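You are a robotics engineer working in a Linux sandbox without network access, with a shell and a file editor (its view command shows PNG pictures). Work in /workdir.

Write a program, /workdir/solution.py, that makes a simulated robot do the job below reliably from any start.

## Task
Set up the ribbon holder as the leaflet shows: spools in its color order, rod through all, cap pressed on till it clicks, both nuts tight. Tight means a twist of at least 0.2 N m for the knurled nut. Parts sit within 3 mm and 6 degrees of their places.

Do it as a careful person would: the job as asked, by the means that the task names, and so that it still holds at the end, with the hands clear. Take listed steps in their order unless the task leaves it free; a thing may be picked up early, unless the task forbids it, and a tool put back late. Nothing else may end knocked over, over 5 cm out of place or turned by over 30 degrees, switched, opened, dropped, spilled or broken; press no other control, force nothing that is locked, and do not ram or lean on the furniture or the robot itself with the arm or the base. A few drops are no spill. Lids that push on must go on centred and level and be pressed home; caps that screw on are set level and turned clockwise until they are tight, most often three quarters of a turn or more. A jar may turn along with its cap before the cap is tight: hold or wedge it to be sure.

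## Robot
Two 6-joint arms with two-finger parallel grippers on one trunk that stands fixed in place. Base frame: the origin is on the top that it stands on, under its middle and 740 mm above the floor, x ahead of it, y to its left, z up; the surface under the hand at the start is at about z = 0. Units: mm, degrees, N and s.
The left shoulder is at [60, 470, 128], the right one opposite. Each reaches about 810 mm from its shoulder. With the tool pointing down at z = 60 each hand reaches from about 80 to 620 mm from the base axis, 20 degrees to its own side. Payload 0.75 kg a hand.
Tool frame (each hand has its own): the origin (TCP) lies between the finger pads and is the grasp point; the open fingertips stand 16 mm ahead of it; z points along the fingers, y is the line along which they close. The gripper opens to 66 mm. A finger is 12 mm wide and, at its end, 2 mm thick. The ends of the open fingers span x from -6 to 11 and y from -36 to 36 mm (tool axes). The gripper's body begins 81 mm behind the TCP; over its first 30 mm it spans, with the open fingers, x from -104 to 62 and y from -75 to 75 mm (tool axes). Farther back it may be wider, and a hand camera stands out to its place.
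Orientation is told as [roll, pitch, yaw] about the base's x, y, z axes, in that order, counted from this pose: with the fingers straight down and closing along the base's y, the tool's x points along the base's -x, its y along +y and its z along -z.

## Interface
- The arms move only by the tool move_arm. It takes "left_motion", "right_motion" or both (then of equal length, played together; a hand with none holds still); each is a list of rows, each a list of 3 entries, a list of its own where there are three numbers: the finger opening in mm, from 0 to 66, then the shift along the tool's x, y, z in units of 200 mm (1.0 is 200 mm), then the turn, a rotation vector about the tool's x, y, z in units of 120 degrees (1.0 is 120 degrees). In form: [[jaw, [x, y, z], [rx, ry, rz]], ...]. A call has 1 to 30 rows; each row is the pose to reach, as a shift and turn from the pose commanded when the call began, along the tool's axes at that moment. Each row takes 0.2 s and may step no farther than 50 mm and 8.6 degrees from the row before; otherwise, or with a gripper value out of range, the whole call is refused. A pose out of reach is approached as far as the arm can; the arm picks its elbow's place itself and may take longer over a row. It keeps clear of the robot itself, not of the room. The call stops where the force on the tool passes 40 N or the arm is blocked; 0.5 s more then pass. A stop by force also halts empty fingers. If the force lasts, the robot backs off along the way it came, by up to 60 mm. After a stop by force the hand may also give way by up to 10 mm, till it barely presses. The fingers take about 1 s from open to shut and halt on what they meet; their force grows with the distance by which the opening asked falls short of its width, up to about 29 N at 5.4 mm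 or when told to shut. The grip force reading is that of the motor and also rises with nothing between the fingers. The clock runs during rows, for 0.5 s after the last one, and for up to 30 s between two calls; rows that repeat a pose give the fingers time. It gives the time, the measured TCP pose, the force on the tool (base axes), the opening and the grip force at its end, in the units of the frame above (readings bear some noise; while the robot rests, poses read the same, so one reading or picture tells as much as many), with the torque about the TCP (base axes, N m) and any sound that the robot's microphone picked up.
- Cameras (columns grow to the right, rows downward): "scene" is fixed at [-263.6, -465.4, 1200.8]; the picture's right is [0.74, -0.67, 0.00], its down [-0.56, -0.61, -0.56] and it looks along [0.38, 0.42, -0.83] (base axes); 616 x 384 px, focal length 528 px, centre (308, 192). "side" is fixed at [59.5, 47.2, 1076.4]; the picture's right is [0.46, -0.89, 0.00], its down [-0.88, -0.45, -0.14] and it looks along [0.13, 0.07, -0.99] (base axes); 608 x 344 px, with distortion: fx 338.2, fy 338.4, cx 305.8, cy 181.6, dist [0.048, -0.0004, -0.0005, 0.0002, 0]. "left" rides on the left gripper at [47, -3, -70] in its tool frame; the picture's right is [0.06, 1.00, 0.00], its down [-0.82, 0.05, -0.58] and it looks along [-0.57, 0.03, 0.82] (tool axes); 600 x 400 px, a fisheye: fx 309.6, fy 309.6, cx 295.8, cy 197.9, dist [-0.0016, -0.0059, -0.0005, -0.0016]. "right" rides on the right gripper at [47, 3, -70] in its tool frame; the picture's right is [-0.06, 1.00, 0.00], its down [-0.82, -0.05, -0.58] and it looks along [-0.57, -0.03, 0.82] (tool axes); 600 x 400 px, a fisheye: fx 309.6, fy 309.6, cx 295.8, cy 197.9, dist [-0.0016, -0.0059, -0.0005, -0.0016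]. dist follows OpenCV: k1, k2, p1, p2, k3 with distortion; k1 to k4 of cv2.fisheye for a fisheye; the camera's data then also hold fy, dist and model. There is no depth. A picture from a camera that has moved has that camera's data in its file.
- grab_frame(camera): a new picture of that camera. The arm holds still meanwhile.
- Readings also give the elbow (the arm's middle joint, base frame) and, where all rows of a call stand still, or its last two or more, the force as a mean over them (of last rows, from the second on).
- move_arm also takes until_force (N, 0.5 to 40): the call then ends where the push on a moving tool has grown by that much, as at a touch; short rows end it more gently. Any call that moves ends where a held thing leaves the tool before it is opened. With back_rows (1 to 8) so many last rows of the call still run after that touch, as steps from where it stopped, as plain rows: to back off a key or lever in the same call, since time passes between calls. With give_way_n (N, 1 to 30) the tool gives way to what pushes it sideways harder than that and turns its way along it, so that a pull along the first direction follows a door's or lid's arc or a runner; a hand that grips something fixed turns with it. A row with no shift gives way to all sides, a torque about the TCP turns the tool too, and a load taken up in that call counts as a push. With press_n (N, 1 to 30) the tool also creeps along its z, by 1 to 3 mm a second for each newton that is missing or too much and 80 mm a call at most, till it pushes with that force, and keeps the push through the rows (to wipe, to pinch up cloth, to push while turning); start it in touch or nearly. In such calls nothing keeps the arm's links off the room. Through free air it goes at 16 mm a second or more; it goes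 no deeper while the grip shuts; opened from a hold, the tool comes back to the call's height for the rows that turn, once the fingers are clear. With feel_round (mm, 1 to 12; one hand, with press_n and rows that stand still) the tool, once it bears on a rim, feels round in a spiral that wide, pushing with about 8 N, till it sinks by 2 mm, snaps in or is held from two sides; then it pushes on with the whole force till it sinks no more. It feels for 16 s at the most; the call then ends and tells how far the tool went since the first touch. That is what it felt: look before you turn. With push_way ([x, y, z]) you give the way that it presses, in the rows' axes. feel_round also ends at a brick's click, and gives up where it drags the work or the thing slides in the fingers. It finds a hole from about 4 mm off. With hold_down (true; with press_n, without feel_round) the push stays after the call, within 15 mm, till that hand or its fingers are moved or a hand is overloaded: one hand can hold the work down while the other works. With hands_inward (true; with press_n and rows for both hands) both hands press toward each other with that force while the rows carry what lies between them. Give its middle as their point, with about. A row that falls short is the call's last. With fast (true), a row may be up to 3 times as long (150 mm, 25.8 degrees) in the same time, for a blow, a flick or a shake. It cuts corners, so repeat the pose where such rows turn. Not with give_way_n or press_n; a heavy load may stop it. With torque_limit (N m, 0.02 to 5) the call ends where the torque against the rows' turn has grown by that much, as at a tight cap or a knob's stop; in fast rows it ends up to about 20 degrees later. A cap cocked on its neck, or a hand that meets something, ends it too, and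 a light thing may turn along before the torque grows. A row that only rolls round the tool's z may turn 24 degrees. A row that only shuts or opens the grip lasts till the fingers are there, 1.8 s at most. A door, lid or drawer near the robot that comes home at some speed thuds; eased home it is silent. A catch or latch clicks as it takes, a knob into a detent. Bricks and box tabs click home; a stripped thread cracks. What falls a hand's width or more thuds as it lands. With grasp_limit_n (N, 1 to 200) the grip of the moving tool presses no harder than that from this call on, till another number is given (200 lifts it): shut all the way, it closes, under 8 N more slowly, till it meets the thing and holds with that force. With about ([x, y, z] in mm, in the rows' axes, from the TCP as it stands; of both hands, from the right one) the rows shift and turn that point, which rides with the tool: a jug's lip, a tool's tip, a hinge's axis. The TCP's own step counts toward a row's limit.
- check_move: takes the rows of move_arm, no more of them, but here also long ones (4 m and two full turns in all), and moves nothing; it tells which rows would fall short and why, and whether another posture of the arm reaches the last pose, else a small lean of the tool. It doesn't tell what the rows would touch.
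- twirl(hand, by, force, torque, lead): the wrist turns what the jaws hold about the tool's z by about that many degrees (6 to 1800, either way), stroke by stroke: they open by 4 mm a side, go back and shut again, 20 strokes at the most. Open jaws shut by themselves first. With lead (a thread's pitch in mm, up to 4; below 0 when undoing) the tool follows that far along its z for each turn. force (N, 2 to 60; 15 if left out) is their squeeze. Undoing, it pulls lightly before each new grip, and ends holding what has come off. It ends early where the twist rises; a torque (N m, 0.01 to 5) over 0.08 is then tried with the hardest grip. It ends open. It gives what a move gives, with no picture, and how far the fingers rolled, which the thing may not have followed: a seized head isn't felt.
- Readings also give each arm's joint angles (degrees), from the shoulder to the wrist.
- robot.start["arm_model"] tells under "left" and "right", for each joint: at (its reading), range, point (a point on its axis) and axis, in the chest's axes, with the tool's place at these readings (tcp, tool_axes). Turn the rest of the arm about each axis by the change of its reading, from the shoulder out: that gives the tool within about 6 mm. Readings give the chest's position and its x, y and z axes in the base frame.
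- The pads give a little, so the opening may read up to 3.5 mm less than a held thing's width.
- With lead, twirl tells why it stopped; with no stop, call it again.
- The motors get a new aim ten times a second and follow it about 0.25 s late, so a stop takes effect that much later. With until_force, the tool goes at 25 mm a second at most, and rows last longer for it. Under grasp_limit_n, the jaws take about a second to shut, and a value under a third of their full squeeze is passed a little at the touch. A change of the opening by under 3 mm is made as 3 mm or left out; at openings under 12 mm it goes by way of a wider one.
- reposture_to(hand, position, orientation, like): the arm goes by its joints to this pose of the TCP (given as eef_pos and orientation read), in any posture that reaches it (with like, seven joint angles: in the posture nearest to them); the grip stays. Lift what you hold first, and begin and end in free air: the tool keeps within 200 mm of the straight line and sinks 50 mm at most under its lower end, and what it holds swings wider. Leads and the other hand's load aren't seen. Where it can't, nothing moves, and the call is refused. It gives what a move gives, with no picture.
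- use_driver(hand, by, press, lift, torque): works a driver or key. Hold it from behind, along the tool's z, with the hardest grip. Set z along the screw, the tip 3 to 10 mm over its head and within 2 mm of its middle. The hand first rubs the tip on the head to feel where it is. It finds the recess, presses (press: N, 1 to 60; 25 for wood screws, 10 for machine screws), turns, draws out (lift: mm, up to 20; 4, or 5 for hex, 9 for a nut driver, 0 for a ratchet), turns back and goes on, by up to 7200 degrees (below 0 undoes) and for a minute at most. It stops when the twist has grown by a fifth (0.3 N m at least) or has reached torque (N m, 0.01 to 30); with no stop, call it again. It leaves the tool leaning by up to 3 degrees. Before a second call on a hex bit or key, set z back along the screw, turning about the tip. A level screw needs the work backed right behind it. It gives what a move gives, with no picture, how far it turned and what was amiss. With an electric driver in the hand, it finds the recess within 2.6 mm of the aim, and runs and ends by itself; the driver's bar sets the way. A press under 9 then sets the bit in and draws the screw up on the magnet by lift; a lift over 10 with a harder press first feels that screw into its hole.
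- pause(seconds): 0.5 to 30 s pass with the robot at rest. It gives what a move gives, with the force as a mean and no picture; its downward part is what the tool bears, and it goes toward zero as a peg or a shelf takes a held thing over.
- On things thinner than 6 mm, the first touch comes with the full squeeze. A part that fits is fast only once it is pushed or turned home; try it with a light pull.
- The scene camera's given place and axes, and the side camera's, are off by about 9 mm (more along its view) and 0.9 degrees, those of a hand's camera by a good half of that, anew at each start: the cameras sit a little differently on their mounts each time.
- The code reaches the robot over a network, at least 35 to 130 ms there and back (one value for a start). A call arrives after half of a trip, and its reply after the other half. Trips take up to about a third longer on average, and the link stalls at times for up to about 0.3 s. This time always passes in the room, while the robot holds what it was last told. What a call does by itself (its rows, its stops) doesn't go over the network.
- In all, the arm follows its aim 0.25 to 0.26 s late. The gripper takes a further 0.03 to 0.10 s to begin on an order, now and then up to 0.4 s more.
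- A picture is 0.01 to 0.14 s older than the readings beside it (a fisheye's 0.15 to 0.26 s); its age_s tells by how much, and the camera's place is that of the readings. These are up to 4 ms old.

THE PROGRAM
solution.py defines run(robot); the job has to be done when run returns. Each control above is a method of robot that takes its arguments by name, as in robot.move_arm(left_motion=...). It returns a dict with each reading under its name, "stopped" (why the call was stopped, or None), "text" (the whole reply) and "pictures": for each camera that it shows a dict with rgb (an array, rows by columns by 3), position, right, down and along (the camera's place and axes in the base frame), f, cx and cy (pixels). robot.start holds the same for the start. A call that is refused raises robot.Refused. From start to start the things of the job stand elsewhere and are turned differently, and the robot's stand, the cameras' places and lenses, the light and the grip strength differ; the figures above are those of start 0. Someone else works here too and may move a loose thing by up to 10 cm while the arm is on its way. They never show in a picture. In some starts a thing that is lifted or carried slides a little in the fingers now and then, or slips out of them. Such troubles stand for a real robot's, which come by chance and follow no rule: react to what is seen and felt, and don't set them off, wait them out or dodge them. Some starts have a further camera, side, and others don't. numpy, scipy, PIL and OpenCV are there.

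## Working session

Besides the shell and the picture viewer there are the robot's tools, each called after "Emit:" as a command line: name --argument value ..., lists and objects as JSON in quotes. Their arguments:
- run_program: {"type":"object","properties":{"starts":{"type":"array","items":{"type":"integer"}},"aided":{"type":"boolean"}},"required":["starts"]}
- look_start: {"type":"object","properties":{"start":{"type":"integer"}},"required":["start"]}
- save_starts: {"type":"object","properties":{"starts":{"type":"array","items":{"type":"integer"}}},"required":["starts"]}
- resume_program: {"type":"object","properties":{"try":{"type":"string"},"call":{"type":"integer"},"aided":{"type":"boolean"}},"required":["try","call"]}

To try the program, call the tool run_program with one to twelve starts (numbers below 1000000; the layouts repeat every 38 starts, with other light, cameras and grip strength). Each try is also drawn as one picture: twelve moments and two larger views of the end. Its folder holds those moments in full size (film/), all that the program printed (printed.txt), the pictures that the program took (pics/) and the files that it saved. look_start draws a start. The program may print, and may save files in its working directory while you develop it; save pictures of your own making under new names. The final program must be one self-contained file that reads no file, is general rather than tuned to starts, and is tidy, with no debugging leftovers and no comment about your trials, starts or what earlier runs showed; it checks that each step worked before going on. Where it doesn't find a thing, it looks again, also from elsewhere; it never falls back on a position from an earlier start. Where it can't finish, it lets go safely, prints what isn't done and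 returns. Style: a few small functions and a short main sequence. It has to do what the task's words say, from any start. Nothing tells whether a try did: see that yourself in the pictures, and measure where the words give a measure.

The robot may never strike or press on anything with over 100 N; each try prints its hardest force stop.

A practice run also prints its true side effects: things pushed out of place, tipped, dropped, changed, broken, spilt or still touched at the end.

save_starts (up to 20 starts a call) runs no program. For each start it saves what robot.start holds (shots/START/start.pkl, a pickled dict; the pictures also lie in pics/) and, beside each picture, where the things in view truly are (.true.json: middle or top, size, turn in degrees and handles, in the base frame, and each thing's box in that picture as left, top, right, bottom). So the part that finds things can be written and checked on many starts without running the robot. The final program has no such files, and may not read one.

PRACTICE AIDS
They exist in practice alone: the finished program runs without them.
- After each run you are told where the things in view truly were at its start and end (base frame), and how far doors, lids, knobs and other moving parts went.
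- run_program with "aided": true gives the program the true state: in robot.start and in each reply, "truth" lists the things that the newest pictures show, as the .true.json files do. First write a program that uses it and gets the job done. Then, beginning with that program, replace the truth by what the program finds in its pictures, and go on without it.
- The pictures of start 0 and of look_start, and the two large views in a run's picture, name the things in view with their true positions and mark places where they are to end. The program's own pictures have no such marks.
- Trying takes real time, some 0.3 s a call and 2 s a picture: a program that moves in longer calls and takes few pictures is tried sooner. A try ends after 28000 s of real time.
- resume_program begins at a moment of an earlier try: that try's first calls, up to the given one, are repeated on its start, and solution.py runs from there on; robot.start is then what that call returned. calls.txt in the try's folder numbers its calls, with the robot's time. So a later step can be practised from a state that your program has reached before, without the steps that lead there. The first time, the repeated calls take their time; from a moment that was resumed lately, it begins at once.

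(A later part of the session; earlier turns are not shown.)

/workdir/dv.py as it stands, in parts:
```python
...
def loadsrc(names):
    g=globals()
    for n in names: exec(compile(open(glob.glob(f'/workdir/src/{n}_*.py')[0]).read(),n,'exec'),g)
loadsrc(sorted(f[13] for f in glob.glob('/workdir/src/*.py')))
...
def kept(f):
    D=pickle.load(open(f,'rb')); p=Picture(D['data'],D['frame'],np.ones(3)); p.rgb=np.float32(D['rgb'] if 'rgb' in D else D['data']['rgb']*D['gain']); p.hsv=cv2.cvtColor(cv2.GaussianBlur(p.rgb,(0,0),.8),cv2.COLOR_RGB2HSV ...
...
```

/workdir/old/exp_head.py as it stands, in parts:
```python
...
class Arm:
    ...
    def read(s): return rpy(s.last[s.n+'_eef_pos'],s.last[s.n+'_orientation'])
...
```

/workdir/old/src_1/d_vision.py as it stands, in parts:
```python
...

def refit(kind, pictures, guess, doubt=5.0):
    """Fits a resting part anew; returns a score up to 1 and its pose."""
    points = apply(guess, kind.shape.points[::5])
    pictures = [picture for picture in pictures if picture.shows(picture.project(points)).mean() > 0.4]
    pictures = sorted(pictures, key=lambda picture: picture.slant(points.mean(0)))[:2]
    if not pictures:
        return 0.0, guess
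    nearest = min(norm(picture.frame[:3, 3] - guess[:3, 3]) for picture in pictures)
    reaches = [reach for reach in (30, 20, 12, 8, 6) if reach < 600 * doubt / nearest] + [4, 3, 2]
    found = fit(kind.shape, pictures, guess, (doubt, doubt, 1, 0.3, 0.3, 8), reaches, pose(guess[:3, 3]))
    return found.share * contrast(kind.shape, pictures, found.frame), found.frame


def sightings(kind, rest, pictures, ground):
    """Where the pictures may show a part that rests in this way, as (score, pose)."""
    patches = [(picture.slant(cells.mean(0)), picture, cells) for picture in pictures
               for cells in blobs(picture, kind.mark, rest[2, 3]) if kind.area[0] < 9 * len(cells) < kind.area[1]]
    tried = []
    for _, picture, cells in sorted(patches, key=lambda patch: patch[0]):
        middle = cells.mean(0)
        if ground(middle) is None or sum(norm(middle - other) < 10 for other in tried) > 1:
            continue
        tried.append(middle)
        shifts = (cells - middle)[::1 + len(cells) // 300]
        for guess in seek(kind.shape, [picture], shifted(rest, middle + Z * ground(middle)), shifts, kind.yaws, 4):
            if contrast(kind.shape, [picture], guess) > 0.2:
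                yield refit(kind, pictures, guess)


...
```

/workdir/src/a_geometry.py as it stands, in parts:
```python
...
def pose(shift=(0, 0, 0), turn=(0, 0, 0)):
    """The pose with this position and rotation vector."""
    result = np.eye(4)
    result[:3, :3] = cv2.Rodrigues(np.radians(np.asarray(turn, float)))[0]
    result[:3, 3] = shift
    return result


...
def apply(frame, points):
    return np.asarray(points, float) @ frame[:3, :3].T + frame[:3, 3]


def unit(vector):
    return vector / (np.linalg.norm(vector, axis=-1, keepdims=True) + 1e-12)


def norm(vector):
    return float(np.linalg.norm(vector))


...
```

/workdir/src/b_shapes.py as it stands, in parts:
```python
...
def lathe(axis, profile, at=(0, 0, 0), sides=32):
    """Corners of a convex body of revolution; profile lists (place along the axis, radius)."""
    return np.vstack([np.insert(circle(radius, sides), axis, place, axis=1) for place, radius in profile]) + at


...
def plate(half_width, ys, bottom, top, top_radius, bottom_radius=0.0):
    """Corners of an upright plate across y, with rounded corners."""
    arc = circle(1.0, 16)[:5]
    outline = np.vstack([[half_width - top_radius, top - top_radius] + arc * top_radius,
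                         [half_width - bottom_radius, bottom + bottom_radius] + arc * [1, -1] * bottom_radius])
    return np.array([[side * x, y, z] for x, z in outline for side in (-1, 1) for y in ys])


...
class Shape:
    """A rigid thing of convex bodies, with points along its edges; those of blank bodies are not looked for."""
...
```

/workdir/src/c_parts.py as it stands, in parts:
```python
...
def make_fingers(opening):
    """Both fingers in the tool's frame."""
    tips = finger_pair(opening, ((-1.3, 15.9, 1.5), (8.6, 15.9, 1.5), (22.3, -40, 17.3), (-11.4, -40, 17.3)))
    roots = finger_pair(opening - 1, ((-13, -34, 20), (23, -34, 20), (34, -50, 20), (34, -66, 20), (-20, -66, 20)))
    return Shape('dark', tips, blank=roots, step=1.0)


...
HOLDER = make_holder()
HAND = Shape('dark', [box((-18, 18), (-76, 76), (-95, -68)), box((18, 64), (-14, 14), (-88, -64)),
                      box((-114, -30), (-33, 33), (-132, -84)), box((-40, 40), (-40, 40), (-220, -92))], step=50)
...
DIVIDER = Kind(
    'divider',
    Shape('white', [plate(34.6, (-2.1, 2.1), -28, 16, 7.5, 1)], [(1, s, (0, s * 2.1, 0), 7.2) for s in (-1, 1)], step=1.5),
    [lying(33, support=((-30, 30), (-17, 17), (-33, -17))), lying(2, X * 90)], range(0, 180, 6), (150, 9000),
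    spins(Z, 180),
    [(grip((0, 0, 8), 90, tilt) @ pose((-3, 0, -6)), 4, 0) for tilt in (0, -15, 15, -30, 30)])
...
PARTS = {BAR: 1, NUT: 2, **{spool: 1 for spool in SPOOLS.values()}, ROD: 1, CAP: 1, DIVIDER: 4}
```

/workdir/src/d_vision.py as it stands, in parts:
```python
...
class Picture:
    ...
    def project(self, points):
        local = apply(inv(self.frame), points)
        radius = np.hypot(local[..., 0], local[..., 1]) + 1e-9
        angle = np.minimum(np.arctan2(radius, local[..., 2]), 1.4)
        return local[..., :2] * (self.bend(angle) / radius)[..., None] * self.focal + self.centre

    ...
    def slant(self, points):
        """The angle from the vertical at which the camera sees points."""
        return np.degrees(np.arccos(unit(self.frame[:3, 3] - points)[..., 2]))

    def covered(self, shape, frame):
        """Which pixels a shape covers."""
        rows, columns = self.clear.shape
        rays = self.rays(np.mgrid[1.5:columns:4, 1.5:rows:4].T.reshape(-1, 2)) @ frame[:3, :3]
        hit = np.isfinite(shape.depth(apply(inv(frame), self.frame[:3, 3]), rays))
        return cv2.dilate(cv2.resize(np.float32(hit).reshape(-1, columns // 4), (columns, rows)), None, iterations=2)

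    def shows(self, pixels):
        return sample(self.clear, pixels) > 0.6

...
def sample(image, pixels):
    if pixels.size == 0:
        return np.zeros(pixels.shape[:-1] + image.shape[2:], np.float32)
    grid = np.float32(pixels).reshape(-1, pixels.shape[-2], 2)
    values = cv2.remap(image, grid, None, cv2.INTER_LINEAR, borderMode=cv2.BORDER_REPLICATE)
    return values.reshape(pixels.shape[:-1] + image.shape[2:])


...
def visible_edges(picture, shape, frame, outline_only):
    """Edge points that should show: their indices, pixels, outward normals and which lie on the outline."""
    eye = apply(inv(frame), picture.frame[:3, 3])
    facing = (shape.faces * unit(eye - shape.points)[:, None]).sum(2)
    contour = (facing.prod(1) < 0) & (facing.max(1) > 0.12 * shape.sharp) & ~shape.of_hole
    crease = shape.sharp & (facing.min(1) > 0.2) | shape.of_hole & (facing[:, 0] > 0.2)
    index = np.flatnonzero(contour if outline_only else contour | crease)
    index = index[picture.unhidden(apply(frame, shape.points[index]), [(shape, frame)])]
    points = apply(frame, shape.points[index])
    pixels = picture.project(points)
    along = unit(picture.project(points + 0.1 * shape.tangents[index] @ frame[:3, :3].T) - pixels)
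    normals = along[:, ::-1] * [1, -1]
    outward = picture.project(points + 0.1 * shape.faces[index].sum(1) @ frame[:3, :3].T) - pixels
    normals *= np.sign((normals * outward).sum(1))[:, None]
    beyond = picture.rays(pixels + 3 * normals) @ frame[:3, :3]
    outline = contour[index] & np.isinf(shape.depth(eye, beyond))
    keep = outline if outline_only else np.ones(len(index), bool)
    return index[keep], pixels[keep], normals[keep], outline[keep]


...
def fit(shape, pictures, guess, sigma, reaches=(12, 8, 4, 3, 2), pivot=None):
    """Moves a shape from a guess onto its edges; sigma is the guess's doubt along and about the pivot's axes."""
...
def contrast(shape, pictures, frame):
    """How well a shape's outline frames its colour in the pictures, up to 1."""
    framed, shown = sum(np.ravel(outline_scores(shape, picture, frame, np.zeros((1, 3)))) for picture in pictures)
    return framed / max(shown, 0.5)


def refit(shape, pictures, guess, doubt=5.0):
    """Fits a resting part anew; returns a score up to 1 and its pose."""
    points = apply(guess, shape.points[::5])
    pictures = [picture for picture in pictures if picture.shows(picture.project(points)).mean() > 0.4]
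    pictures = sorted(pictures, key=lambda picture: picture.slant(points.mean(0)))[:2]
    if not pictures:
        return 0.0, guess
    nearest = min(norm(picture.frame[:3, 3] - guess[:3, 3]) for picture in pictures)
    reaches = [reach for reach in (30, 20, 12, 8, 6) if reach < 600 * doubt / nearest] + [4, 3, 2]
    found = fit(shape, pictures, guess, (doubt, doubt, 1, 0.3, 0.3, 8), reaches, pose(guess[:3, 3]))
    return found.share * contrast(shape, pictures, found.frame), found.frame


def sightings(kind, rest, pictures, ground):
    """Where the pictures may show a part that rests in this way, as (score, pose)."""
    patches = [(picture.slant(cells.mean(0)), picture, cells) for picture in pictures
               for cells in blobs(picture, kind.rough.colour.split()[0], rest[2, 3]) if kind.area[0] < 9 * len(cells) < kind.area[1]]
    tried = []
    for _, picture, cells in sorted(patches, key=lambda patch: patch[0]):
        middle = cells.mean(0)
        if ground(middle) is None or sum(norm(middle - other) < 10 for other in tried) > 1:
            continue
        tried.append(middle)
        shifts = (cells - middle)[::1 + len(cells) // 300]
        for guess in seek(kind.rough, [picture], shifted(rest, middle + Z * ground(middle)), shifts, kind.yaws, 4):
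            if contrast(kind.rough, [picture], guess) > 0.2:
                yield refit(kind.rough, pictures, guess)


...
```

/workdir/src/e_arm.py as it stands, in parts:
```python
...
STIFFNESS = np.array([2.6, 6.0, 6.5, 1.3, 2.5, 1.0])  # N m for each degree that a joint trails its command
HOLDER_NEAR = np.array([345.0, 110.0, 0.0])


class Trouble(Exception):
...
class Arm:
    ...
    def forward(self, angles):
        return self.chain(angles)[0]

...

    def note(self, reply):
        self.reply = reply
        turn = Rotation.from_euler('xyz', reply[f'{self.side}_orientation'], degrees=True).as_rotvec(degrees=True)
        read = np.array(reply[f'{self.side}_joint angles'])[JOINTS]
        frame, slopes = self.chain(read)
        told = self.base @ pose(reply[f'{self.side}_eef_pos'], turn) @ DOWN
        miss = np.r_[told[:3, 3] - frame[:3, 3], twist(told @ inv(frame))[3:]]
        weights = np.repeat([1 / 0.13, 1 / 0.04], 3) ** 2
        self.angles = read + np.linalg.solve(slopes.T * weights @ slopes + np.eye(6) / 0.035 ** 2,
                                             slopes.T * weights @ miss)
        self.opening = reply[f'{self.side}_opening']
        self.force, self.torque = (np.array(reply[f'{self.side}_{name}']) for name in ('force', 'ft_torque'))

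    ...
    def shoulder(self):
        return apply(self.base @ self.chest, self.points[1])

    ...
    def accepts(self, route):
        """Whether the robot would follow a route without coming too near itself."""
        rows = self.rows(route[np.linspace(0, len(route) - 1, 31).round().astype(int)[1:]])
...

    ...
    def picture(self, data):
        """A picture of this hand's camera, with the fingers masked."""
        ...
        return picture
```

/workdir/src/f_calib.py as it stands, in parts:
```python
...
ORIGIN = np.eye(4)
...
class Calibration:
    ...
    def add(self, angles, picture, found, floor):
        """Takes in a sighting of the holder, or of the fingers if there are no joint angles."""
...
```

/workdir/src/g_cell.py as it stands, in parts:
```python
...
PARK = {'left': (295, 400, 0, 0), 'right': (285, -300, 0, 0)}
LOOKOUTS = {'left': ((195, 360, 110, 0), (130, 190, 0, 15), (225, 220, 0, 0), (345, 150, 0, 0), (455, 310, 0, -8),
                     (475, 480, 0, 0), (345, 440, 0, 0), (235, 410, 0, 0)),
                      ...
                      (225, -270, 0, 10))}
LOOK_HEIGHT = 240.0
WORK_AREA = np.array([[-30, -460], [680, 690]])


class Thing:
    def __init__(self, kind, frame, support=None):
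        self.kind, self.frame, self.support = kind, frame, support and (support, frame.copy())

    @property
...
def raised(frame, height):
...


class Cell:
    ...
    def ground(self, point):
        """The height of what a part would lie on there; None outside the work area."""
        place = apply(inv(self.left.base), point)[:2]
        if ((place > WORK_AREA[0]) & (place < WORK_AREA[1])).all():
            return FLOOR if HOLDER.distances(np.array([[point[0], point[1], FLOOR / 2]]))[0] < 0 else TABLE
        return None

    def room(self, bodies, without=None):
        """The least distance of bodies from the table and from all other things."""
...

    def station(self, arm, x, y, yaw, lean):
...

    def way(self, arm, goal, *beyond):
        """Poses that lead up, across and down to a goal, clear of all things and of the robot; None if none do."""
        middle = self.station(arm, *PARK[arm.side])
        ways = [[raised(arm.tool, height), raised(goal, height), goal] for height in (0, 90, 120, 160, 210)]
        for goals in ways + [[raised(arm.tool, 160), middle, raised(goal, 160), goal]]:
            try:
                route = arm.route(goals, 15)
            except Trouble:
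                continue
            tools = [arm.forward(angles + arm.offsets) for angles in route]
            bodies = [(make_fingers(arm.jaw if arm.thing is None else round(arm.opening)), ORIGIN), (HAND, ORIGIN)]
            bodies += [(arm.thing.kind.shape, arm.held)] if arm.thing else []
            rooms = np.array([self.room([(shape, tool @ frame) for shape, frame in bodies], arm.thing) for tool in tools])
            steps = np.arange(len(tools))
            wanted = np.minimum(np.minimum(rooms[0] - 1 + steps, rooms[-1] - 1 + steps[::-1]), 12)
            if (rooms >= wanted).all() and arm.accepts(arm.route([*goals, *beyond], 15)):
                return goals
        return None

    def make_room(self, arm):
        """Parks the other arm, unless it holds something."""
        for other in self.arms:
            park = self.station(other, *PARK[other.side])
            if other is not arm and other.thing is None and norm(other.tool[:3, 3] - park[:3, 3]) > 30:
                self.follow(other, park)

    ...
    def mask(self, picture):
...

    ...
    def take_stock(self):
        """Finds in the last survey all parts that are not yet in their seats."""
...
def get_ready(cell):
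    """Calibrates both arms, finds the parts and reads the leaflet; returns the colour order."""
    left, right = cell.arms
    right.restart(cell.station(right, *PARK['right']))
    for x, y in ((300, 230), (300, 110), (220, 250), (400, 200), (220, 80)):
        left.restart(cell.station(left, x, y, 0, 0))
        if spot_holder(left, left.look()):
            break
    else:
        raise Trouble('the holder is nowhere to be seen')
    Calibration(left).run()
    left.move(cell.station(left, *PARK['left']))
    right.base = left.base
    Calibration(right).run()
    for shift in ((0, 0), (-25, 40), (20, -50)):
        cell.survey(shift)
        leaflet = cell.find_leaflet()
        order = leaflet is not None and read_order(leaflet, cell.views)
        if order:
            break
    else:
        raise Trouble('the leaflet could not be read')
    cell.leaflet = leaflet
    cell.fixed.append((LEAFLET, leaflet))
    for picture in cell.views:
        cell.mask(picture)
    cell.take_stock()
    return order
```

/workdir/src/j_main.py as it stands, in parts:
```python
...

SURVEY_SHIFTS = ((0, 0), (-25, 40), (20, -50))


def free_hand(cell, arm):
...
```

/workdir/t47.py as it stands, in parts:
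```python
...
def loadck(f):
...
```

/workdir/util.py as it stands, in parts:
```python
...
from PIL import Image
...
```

View /workdir/v/a.png

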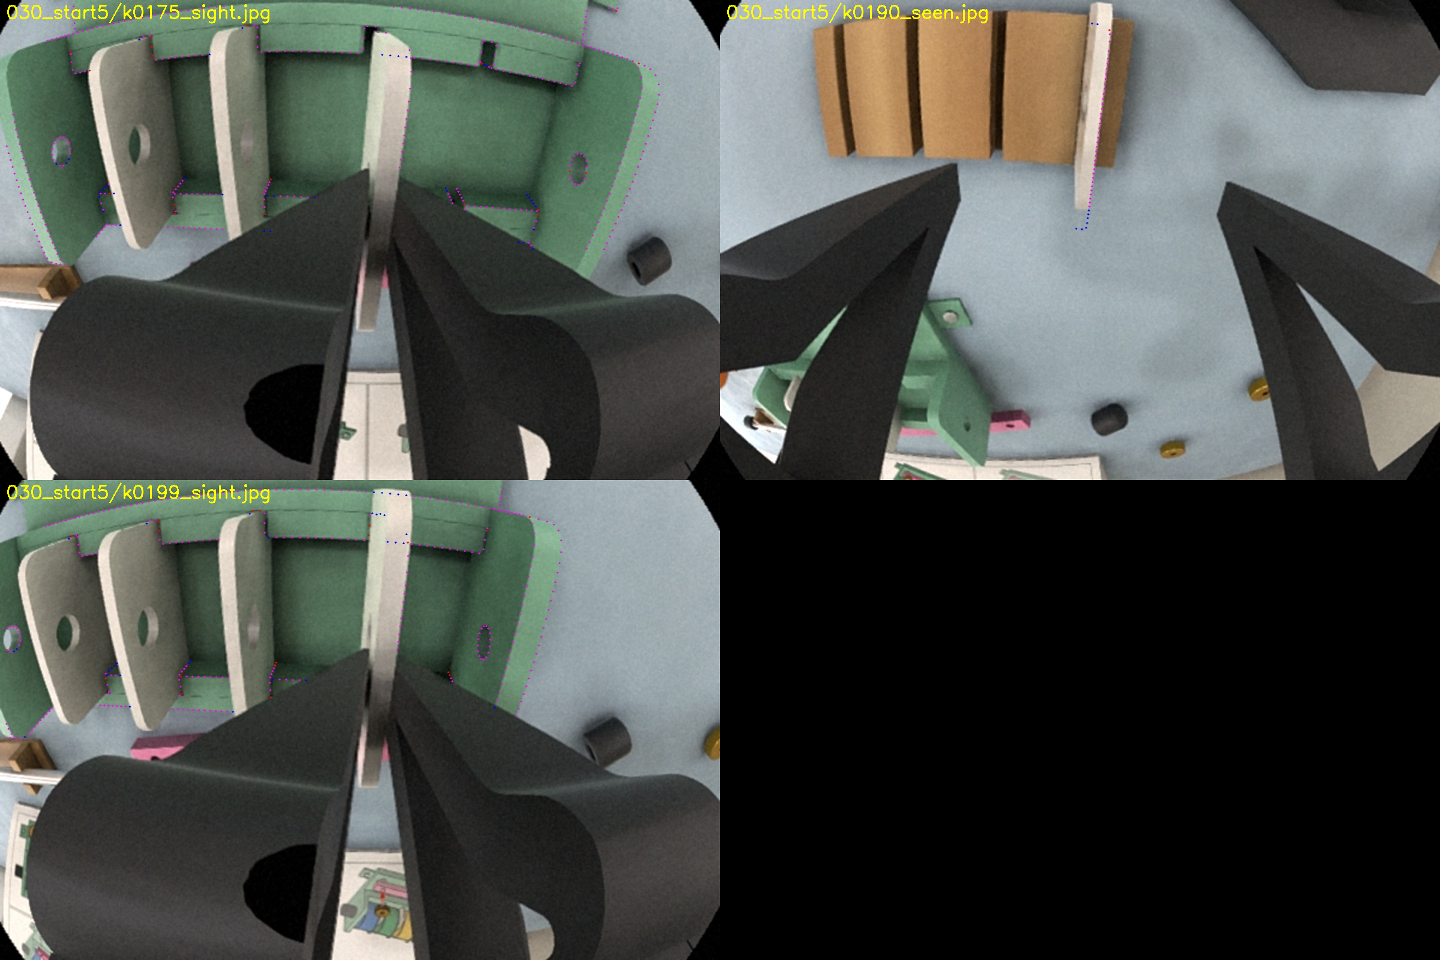

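```bash
cd /workdir && cp -r src old/src_030 && python - <<'E'
import re
def sub(f,a,b,n=1):
    p='/workdir/src/'+f; s=open(p).read(); assert s.count(a)>=1,(f,a); open(p,'w').write(s.replace(a,b) if n==0 else s.replace(a,b,n))
# vision
sub('d_vision.py',"(facing.max(1) > 0.12 * shape.sharp) & ~shape.of_hole","(outline_only | (facing.max(1) > 0.12 * shape.sharp)) & ~shape.of_hole")
sub('d_vision.py','''def refit(shape, pictures, guess, doubt=5.0):
    """Fits a resting part anew; returns a score up to 1 and its pose."""
    points = apply(guess, shape.points[::5])''','''def refit(kind, pictures, guess, doubt=5.0):
    """Fits a resting part anew; returns a score up to 1 and its pose."""
    points = apply(guess, kind.rough.points[::5])''')
sub('d_vision.py','''    found = fit(shape, pictures, guess, (doubt, doubt, 1, 0.3, 0.3, 8), reaches, pose(guess[:3, 3]))
    return found.share * contrast(shape, pictures, found.frame), found.frame''','''    sigma = doubt, doubt, 1, 0.3, 0.3, 8
    found = fit(kind.rough, pictures, guess, sigma, reaches, pose(guess[:3, 3]))
    if nearest < 160 and kind.shape is not kind.rough:
        found = fit(kind.shape, pictures, found.frame, sigma, (4, 3, 2), pose(found.frame[:3, 3]))
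    return found.share * contrast(kind.rough, pictures, found.frame), found.frame''')
sub('d_vision.py',"yield refit(kind.rough, pictures, guess)","yield refit(kind, pictures, guess)")
# arm
sub('e_arm.py','''HOLDER_NEAR = np.array([345.0, 110.0, 0.0])
''','''HOLDER_NEAR = np.array([345.0, 110.0, 0.0])
UPPER_ARM, ELBOW_LIMIT = 306.0, 446.0  # the elbow keeps this side of a y at which it would near the wall
''')
sub('e_arm.py','''    def note(self, reply):''','''    def clears_wall(self, angles):
        """Whether the elbow, which leans back when the hand is near the shoulder, keeps off the wall on the left."""
        swing, lean = np.radians([angles[0], -11 - angles[1]])
        return angles[1] > -34 and self.shoulder[1] + UPPER_ARM * np.sin(lean) * np.sin(swing) < ELBOW_LIMIT

    def note(self, reply):''')
# cell
sub('g_cell.py',"((195, 360, 110, 0), (130, 190","((200, 345, 110, 0), (130, 190")
sub('g_cell.py','''LOOK_HEIGHT = 240.0
WORK_AREA = np.array([[-30, -460], [680, 690]])
''','''LOOK_HEIGHT = 240.0
SURVEY_SHIFTS = ((0, 0), (20, -35), (-25, -50))
WORK_AREA = np.array([[-30, -460], [680, 690]])
ROBOT_FEET = ((0, 0, 65), (60, 470, 90), (60, -470, 90))  # x, y and radius
# heights to which a hand rises where it is, and over its goal
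TRAVEL_HEIGHTS = ((0, 0), (90, 90), (120, 120), (160, 160), (210, 210), (0, 120), (120, 0), (0, 160), (160, 0),
                  (90, 210), (210, 90))
''')
sub('g_cell.py','''        if ((place > WORK_AREA[0]) & (place < WORK_AREA[1])).all():
''','''        free = all(norm(place - (x, y)) > radius for x, y, radius in ROBOT_FEET)
        if free and ((place > WORK_AREA[0]) & (place < WORK_AREA[1])).all():
''')
s=open('/workdir/src/g_cell.py').read()
a=s.index('    def way(self'); b=s.index('    def make_room')
s=s[:a]+'''    def is_clear(self, arm, goals):
        """Whether the arm reaches through poses and keeps clear of all things, except where it starts and ends."""
        try:
            route = arm.route(goals, 15) + arm.offsets
        except Trouble:
            return False
        if not all(arm.clears_wall(angles) for angles in route[3:]):
            return False
        bodies = [(make_fingers(arm.jaw if arm.thing is None else round(arm.opening)), ORIGIN), (HAND, ORIGIN)]
        bodies += [(arm.thing.kind.shape, arm.held)] if arm.thing else []
        tools = [arm.forward(angles) for angles in route]
        rooms = np.array([self.room([(shape, tool @ frame) for shape, frame in bodies], arm.thing) for tool in tools])
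        steps = np.arange(len(tools))
        return (rooms >= np.minimum(np.minimum(rooms[0] - 1 + steps, rooms[-1] - 1 + steps[::-1]), 12)).all()

    def ways(self, arm, goal):
        """Lists of poses that lead up, across and down to a goal, clear of all things."""
        ways = [[raised(arm.tool, here), raised(goal, there), goal] for here, there in TRAVEL_HEIGHTS]
        middle = self.station(arm, *PARK[arm.side])
        ways += [[raised(arm.tool, height), middle, raised(goal, height), goal] for height in (160, 0)]
        return (goals for goals in ways if self.is_clear(arm, goals))

    def way(self, arm, goal, *beyond):
        """The first of these ways that also keeps clear of the robot; None if none does."""
        return next((goals for goals in self.ways(arm, goal) if arm.accepts(arm.route([*goals, *beyond], 15))), None)

'''+s[b:]
s=s.replace("for shift in ((0, 0), (-25, 40), (20, -50)):","for shift in SURVEY_SHIFTS:")
open('/workdir/src/g_cell.py','w').write(s)
sub('j_main.py','''SURVEY_SHIFTS = ((0, 0), (-25, 40), (20, -50))

''','')
E
cat > t58.py <<'E'
from t47 import *
import re
# re-run the stock-taking on kept surveys
for s,n in ((4,305),(4,496),(4,688),(4,884),(2,749),(3,660),(7,352)):
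    fs=sorted(glob.glob(f'runs/030_start{s}/k{n:04d}_survey*.pkl'),key=lambda f:int(f.split('survey')[1][:-4]))
    if not fs: print(s,n,'none'); continue
    ck=[f for f in sorted(glob.glob(f'runs/030_start{s}/ck*')) if int(f[-8:-4])<n][-1]
    cell=loadck(ck); cell.views=[kept(f)[0] for f in fs]
    for p in cell.views: p.hiding=[(HOLDER,ORIGIN)]+[t.body for t in cell.seated]
    print('==',s,n); cell.take_stock()
E
python t58.py | grep -E "==|divider|cap|none"
```

```text
== 4 305
find cap [(0.79, [-95, 165, 11, -37])]
find divider [(0.61, [-203, 161, 32, 159]), (0.38, [-215, 129, 33, 159]), (0.37, [-240, 65, 34, 159]), (0.29, [-228, 97, 34, 159])]
== 4 496
find cap [(0.74, [-95, 165, 10, -38])]
find divider [(0.39, [-204, 162, 33, 159]), (0.27, [-238, 77, 32, 159]), (0.18, [106, 516, 1, 127]), (0.16, [64, 489, 31, 0])]
== 4 688
find cap [(0.96, [-95, 165, 10, -37])]
find divider [(0.76, [-240, 66, 32, 159]), (0.59, [-227, 98, 32, 159]), (0.58, [-203, 161, 32, 159]), (0.53, [-215, 129, 32, 159])]
== 4 884
find cap [(0.79, [-95, 166, 10, -37])]
find divider [(0.61, [-203, 161, 32, 159]), (0.4, [-215, 129, 33, 159]), (0.38, [-240, 66, 34, 159]), (0.29, [-227, 97, 34, 159])]
== 2 749
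find cap [(0.52, [101, 150, 10, 2])]
== 3 660
== 7 352
find cap [(0.85, [29, 233, 9, -27])]
```

```bash
cd /workdir && cat > t59.py <<'E'
from t47 import *
cut=Shape('white',[plate(34.6,(-2.1,2.1),-17,16,7.5,1)],[(1,s,(0,s*2.1,0),7.2) for s in (-1,1)],step=1.5)
fs=sorted(glob.glob('runs/030_start4/k0305_survey*.pkl'),key=lambda f:int(f.split('survey')[1][:-4]))
V=[kept(f)[0] for f in fs]
for x,y in((-203,161),(-215,129),(-227,97),(-239,65)):
    T=pose((x,y,32),Z*159)
    for i,p in enumerate(V):
        pts=apply(T,cut.points[::5]); sh=p.shows(p.project(pts)).mean()
        if sh>.4:
            o=[]
            for S in (DIVIDER.shape,cut):
                f=fit(S,[p],T,(5,5,1,.3,.3,8),(8,6,4,3,2),pose(T[:3,3])); o+=[f.share,contrast(S,[p],f.frame)]
            print(x,y,i,round(sh,2),round(p.slant(T[:3,3])),np.array(o))
E
python t59.py
```

```text
-203 161 0 0.48 16 [0.69 0.83 0.87 0.86]
-203 161 1 1.0 20 [0.75 0.86 0.95 0.93]
-203 161 8 0.42 55 [0.24 0.36 0.54 0.43]
-215 129 1 1.0 14 [0.73 0.92 0.89 0.87]
-215 129 8 0.73 53 [0.44 0.33 0.41 0.29]
-227 97 1 1.0 7 [0.96 0.94 0.96 0.86]
-227 97 8 0.88 51 [0.28 0.28 0.26 0.22]
-239 65 1 1.0 3 [0.97 0.84 0.97 0.84]
-239 65 8 1.0 48 [0.43 0.55 0.69 0.61]
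```

```bash
cd /workdir && python - <<'E'
def sub(f,a,b,n=1):
    p='/workdir/src/'+f; s=open(p).read(); assert s.count(a)>=1,(f,a); open(p,'w').write(s.replace(a,b) if n==0 else s.replace(a,b,n))
sub('d_vision.py','''    pictures = sorted(pictures, key=lambda picture: picture.slant(points.mean(0)))[:2]
''','''    pictures.sort(key=lambda picture: picture.slant(points.mean(0)))
    pictures = pictures[:1] + [picture for picture in pictures[1:2] if picture.slant(points.mean(0)) < 40]
''')
sub('g_cell.py',"WORK_AREA = np.array([[-30, -460], [680, 690]])","WORK_AREA = np.array([[-380, -620], [340, 480]])  # in the holder's frame")
sub('g_cell.py',"if free and ((place > WORK_AREA[0]) & (place < WORK_AREA[1])).all():","if free and ((point[:2] > WORK_AREA[0]) & (point[:2] < WORK_AREA[1])).all():")
E
python t58.py | cut -c1-200
```

```text
== 4 305
find guide bar [(0.96, [101, -38, 5, 6])]
find nut [(0.8, [87, 146, 6, -3]), (0.77, [230, 274, 7, 6])]
find red spool [(0.76, [-230, -247, 32, 6])]
find orange spool [(0.45, [-248, -83, 34, 10])]
find yellow spool [(0.42, [-223, -302, 31, 5])]
find green spool [(0.25, [-242, -137, 33, 8])]
find blue spool [(0.47, [-236, -192, 32, 6])]
find rod [(0.51, [95, -407, 21, -3])]
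find cap [(0.79, [-95, 165, 11, -37])]
find divider [(0.9, [-228, 97, 32, 159]), (0.81, [-240, 65, 32, 159]), (0.67, [-215, 129, 32, 159]), (0.61, [-203, 161, 32, 159])]
== 4 496
find guide bar [(0.97, [102, -38, 4, 7])]
find nut [(0.82, [230, 274, 7, 4]), (0.73, [87, 146, 6, 3])]
find red spool [(0.45, [-230, -246, 32, 6])]
find orange spool [(0.44, [-248, -82, 31, 5])]
find yellow spool [(0.39, [-223, -301, 32, 6])]
find green spool [(0.28, [-242, -137, 32, 7])]
find blue spool [(0.61, [-236, -192, 32, 6])]
find rod [(0.42, [94, -406, 22, -4])]
find cap [(0.74, [-95, 165, 10, -38])]
find divider [(0.55, [-204, 161, 32, 159]), (0.3, [-236, 76, 32, 154]), (0.22, [-205, 79, 1, 54])]
== 4 688
find guide bar [(0.98, [102, -38, 4, 6])]
find nut [(0.74, [231, 274, 6, -6]), (0.7, [87, 146, 7, -2])]
find red spool [(0.64, [-230, -247, 32, 6])]
find orange spool [(0.43, [-247, -83, 34, 10])]
find yellow spool [(0.88, [-224, -301, 32, 6])]
find green spool [(0.29, [-241, -138, 34, 10])]
find blue spool [(0.41, [-235, -192, 34, 9])]
find rod [(0.63, [95, -407, 20, -4])]
find cap [(0.96, [-95, 165, 10, -37])]
find divider [(0.9, [-239, 66, 32, 159]), (0.59, [-227, 98, 32, 159]), (0.58, [-203, 161, 32, 159]), (0.53, [-215, 129, 32, 159])]
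== 4 884
find guide bar [(0.96, [102, -38, 5, 6])]
find nut [(0.78, [87, 146, 7, -4]), (0.74, [230, 274, 7, 0])]
find red spool [(0.67, [-230, -246, 32, 5])]
find orange spool [(0.46, [-248, -83, 34, 10])]
find yellow spool [(0.39, [-223, -302, 31, 5])]
find green spool [(0.25, [-242, -138, 33, 9])]
find blue spool [(0.44, [-236, -192, 32, 6])]
find rod [(0.43, [94, -407, 21, -4])]
find cap [(0.79, [-95, 166, 10, -37])]
find divider [(0.88, [-227, 98, 32, 159]), (0.79, [-240, 66, 32, 159]), (0.71, [-215, 129, 31, 159]), (0.61, [-203, 161, 32, 159])]
== 2 749
find guide bar [(0.6, [72, -39, 4, 169])]
find nut [(0.67, [128, 279, 7, -2]), (0.64, [-59, 280, 8, 4])]
find cap [(0.52, [101, 150, 10, 2])]
== 3 660
find guide bar [(0.98, [105, -17, 5, 6])]
find nut [(0.73, [44, 323, 7, 0]), (0.66, [77, 200, 7, 1])]
== 7 352
find guide bar [(0.95, [99, 39, 4, 3])]
find nut [(0.52, [13, 360, 7, -2]), (0.51, [58, 300, 6, 1])]
find orange spool [(0.38, [-164, -115, 29, 3])]
find yellow spool [(0.47, [-75, -430, 32, 11])]
find green spool [(0.37, [-106, -267, 31, 10])]
find blue spool [(0.36, [-96, -322, 31, 11])]
find rod [(0.66, [8, -366, 21, -8])]
find cap [(0.85, [29, 233, 9, -27])]
```

```bash
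cd /workdir && cat > t60.py <<'E'
from dv import *
import re,collections
K={k.name:k for k in PARTS}
for d in sorted(glob.glob('runs/030_start*')):
    name=None; done=set()
    for line in open(d+'/notes.txt'):
        m=re.match(r' *\d+ approach (.*) (left|right) cost',line)
        if m: name=m.group(1); side=m.group(2)
        m=re.match(r' *(\d+)   seen',line)
        if m and name in('green spool','orange spool') and (name,side) not in done:
            done.add((name,side))
            p,fr=kept(d+'/k%04d_seen.pkl'%int(m.group(1))); k=K[name]
            P=apply(fr[0],lathe(1,[(y,27) for y in np.arange(-11,11.1,1)],sides=120)); N=unit((P-fr[0][:3,3])-np.outer((P-fr[0][:3,3])@fr[0][:3,1],fr[0][:3,1]))
            ok=(unit(p.frame[:3,3]-P)*N).sum(1)>.15; px=p.project(P[ok]); px=px[p.shows(px)]
            h=sample(p.hsv,px[None])[0]; 
            H=p.hsv[(p.mask('holder')>.5)&(p.clear>.5)&(p.covered(k.shape,fr[0])==0)&(p.covered(HOLDER,ORIGIN)>0)]
            print(d[-1],name,side,'h',np.percentile(h[:,0],[5,50,95]).round(),'s',np.percentile(h[:,1],[5,25,50,95]),'v',np.percentile(h[:,2],[5,50,95]),'holder s',np.percentile(H[:,1],[5,50,95]) if len(H) else '', np.percentile(H[:,0],[5,50,95]).round() if len(H) else '')
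E
python t60.py
```

```text
1 orange spool left h [18. 21. 22.] s [0.5  0.64 0.73 0.82] v [0.96 1.05 1.17] holder s [0.2  0.25 0.32] [123. 134. 141.]
1 green spool left h [131. 134. 140.] s [0.31 0.41 0.5  0.58] v [0.57 0.66 0.83] holder s [0.17 0.26 0.31] [132. 137. 159.]
2 orange spool right h [18. 22. 24.] s [0.49 0.71 0.78 0.84] v [1.02 1.09 1.15] holder s [0.14 0.22 0.25] [134. 143. 160.]
2 orange spool left h [18. 22. 23.] s [0.48 0.65 0.74 0.82] v [0.92 1.02 1.07] holder s [0.21 0.25 0.3 ] [125. 131. 143.]
2 green spool right h [130. 133. 138.] s [0.36 0.48 0.55 0.61] v [0.64 0.69 0.76] holder s [0.14 0.22 0.24] [130. 133. 152.]
2 green spool left h [130. 133. 140.] s [0.33 0.44 0.51 0.58] v [0.56 0.62 0.73] holder s [0.21 0.25 0.31] [125. 131. 143.]
3 orange spool left h [17. 21. 23.] s [0.42 0.65 0.73 0.8 ] v [0.96 1.11 1.2 ] holder s [0.23 0.26 0.32] [134. 140. 151.]
3 green spool left h [131. 135. 144.] s [0.32 0.44 0.5  0.58] v [0.55 0.65 0.76] holder s [0.2  0.27 0.31] [135. 140. 156.]
4 orange spool left h [18. 21. 23.] s [0.51 0.67 0.76 0.85] v [0.89 1.1  1.22] holder s [0.21 0.26 0.32] [129. 134. 145.]
4 green spool left h [129. 133. 138.] s [0.3  0.42 0.49 0.57] v [0.57 0.65 0.81] holder s [0.18 0.26 0.29] [131. 136. 153.]
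6 orange spool right h [18. 22. 23.] s [0.47 0.69 0.77 0.84] v [0.95 1.02 1.11] holder s [0.17 0.23 0.29] [127. 132. 144.]
6 orange spool left h [18. 22. 24.] s [0.4  0.68 0.76 0.82] v [0.89 0.96 1.11] holder s [0.23 0.26 0.32] [132. 136. 148.]
6 green spool right h [130. 133. 137.] s [0.32 0.47 0.53 0.6 ] v [0.58 0.62 0.74] holder s [0.16 0.22 0.29] [126. 135. 145.]
6 green spool left h [128. 133. 144.] s [0.3  0.46 0.52 0.59] v [0.55 0.6  0.73] holder s [0.23 0.26 0.31] [132. 135. 149.]
7 orange spool right h [16. 21. 23.] s [0.5  0.7  0.78 0.84] v [1.01 1.08 1.13] holder s [0.18 0.25 0.29] [131. 136. 144.]
7 orange spool left h [16. 21. 22.] s [0.4  0.6  0.7  0.79] v [0.96 1.06 1.16] holder s [0.21 0.26 0.31] [132. 138. 148.]
8 orange spool left h [18. 21. 23.] s [0.45 0.61 0.71 0.81] v [0.92 1.02 1.11] holder s [0.19 0.26 0.32] [134. 138. 152.]
8 green spool left h [127. 134. 140.] s [0.32 0.4  0.47 0.57] v [0.56 0.65 0.79] holder s  
```

```bash
cd /workdir && cat > st.py <<'E'
import re,sys,glob,collections,numpy as np
np.set_printoptions(suppress=True,linewidth=200,precision=2)
out=collections.defaultdict(list)
for d in sorted(sum([glob.glob(f'runs/{r}_start*') for r in sys.argv[1:]],[])):
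    name=None; first=False
    for line in open(d+'/notes.txt'):
        m=re.match(r' *\d+ approach (.*) (left|right) cost',line)
        if m and not (m.group(1)=='rod' and name=='cap'): name=m.group(1).split()[-1]; first=True
        m=re.match(r' *(\d+)   sight (\S+) (\d+) \[(.*?)\]',line)
        if m:
            v=np.array(m.group(4).split(),float); out[name,first].append([float(m.group(2)),int(m.group(3)),*np.abs(v)])
            if np.abs(v[:3]).max()>2.5 or np.abs(v[3:]).max()>4 or float(m.group(2))<.45 and name!='divider': print(d[5:],name,line.strip()[:100])
            first=False
for k,v in sorted(out.items()): print(k,len(v),'min',np.min(v,0)[:2],'med',np.median(v,0),'max',np.max(v,0)[2:])
E
python st.py 030 | tail -40
```

```text
030_start1 spool 313   sight 0.28 42 [-0.6  0.   0.4 -0.1  3.8 -0.1]
030_start2 spool 414   sight 0.3 53 [ 0.6  0.1 -0.5 -0.   0.4 -0.5]
030_start3 spool 330   sight 0.3 42 [-0.3  0.   0.3  0.   3.5 -0.1]
030_start3 spool 411   sight 0.44 68 [-0.3 -0.   0.2 -0.  -0.6 -0. ]
030_start4 spool 1062   sight 0.42 61 [-1.   0.1  0.5 -0.1  2.2  0. ]
030_start4 spool 1115   sight 0.42 52 [ 0.8  0.1  1.9 -0.1  1.6  0.1]
030_start4 spool 1162   sight 0.38 106 [ 0.   0.2 -0.1 -0.1 -3.3  0.1]
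030_start4 spool 1173   sight 0.26 36 [ 0.7 -0.2  0.5  0.1  2.   0.3]
030_start4 nut 1482   sight 0.76 59 [ 0.2  0.2 -1.8 -0.   4.5 -0. ]
030_start4 nut 1487   sight 0.8 64 [-1.7  0.  -0.2  0.4  8.2  0. ]
030_start5 divider 225   sight 1.0 25 [ 1.6  0.2 -0.3 -1.   7.9  0.2]
030_start5 divider 231   sight 0.96 24 [-2.1 -0.1 -0.3 -1.   7.7 -0.2]
030_start5 divider 237   sight 1.0 23 [-2.1 -0.  -0.8 -0.5  6.5  0.1]
030_start5 divider 249   sight 1.0 21 [-1.7  0.1 -1.2  0.2  4.2  0.2]
030_start6 spool 318   sight 0.31 42 [-1.1  0.   0.6 -0.   3.6 -0. ]
030_start6 spool 370   sight 0.41 60 [-1.2  0.   0.7 -0.   0.2 -0.1]
030_start6 spool 474   sight 0.43 64 [ 0.3  0.1 -0.4 -0.  -0.9 -0.2]
030_start6 nut 665   sight 0.7 55 [-0.1  0.   1.7 -0.   4.2 -0. ]
030_start6 nut 816   sight 0.65 51 [-0.6  0.   1.8 -0.1  5.1 -0.1]
030_start8 spool 310   sight 0.44 66 [ 0.1 -0.  -0.   0.1  3.   0. ]
030_start8 spool 384   sight 0.35 92 [-0.1  0.3 -2.2 -0.1 -3.1 -1.7]
030_start8 spool 395   sight 0.26 32 [ 0.2 -0.1  0.4  0.   1.  -0.1]
('bar', False) 4 min [  0.98 107.  ] med [  0.99 112.     0.4    0.     0.15   0.     0.1    0.  ] max [0.5 0.  0.3 0.  0.1 0.1]
('bar', True) 4 min [  1. 117.] med [  1.   122.5    0.7    0.1    0.2    0.1    0.1    0.15] max [1.1 0.2 0.5 0.1 0.2 0.2]
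('cap', False) 2 min [ 0.93 42.  ] med [ 0.93 42.5   0.2   0.    0.1   0.05  0.35  0.1 ] max [0.2 0.  0.1 0.1 0.4 0.1]
('cap', True) 4 min [ 0.75 39.  ] med [ 0.91 42.    0.65  0.05  0.3   0.05  0.45  0.05] max [0.9 0.1 1.6 0.1 1.1 0.1]
('divider', False) 75 min [ 0.37 10.  ] med [ 0.98 22.    0.2   0.1   0.3   0.1   0.7   0.1 ] max [2.1 0.6 1.9 2.1 7.9 0.8]
('divider', True) 32 min [ 0.51 11.  ] med [ 0.94 23.    0.2   0.15  0.4   0.1   0.55  0.1 ] max [1.3 0.7 1.8 1.1 2.4 0.7]
('nut', False) 1 min [ 0.8 64. ] med [ 0.8 64.   1.7  0.   0.2  0.4  8.2  0. ] max [1.7 0.  0.2 0.4 8.2 0. ]
('nut', True) 8 min [ 0.58 46.  ] med [ 0.65 51.    0.5   0.1   0.65  0.    2.15  0.05] max [1.2 0.2 1.8 0.1 5.1 0.1]
('spool', False) 30 min [ 0.26 32.  ] med [ 0.46 63.    0.6   0.    0.4   0.    1.65  0.  ] max [1.2 0.2 1.9 0.1 3.8 0.5]
('spool', True) 48 min [ 0.35 92.  ] med [  0.81 218.     0.5    0.1    0.4    0.05   0.2    0.1 ] max [1.5 0.3 2.2 0.2 3.3 1.7]
```

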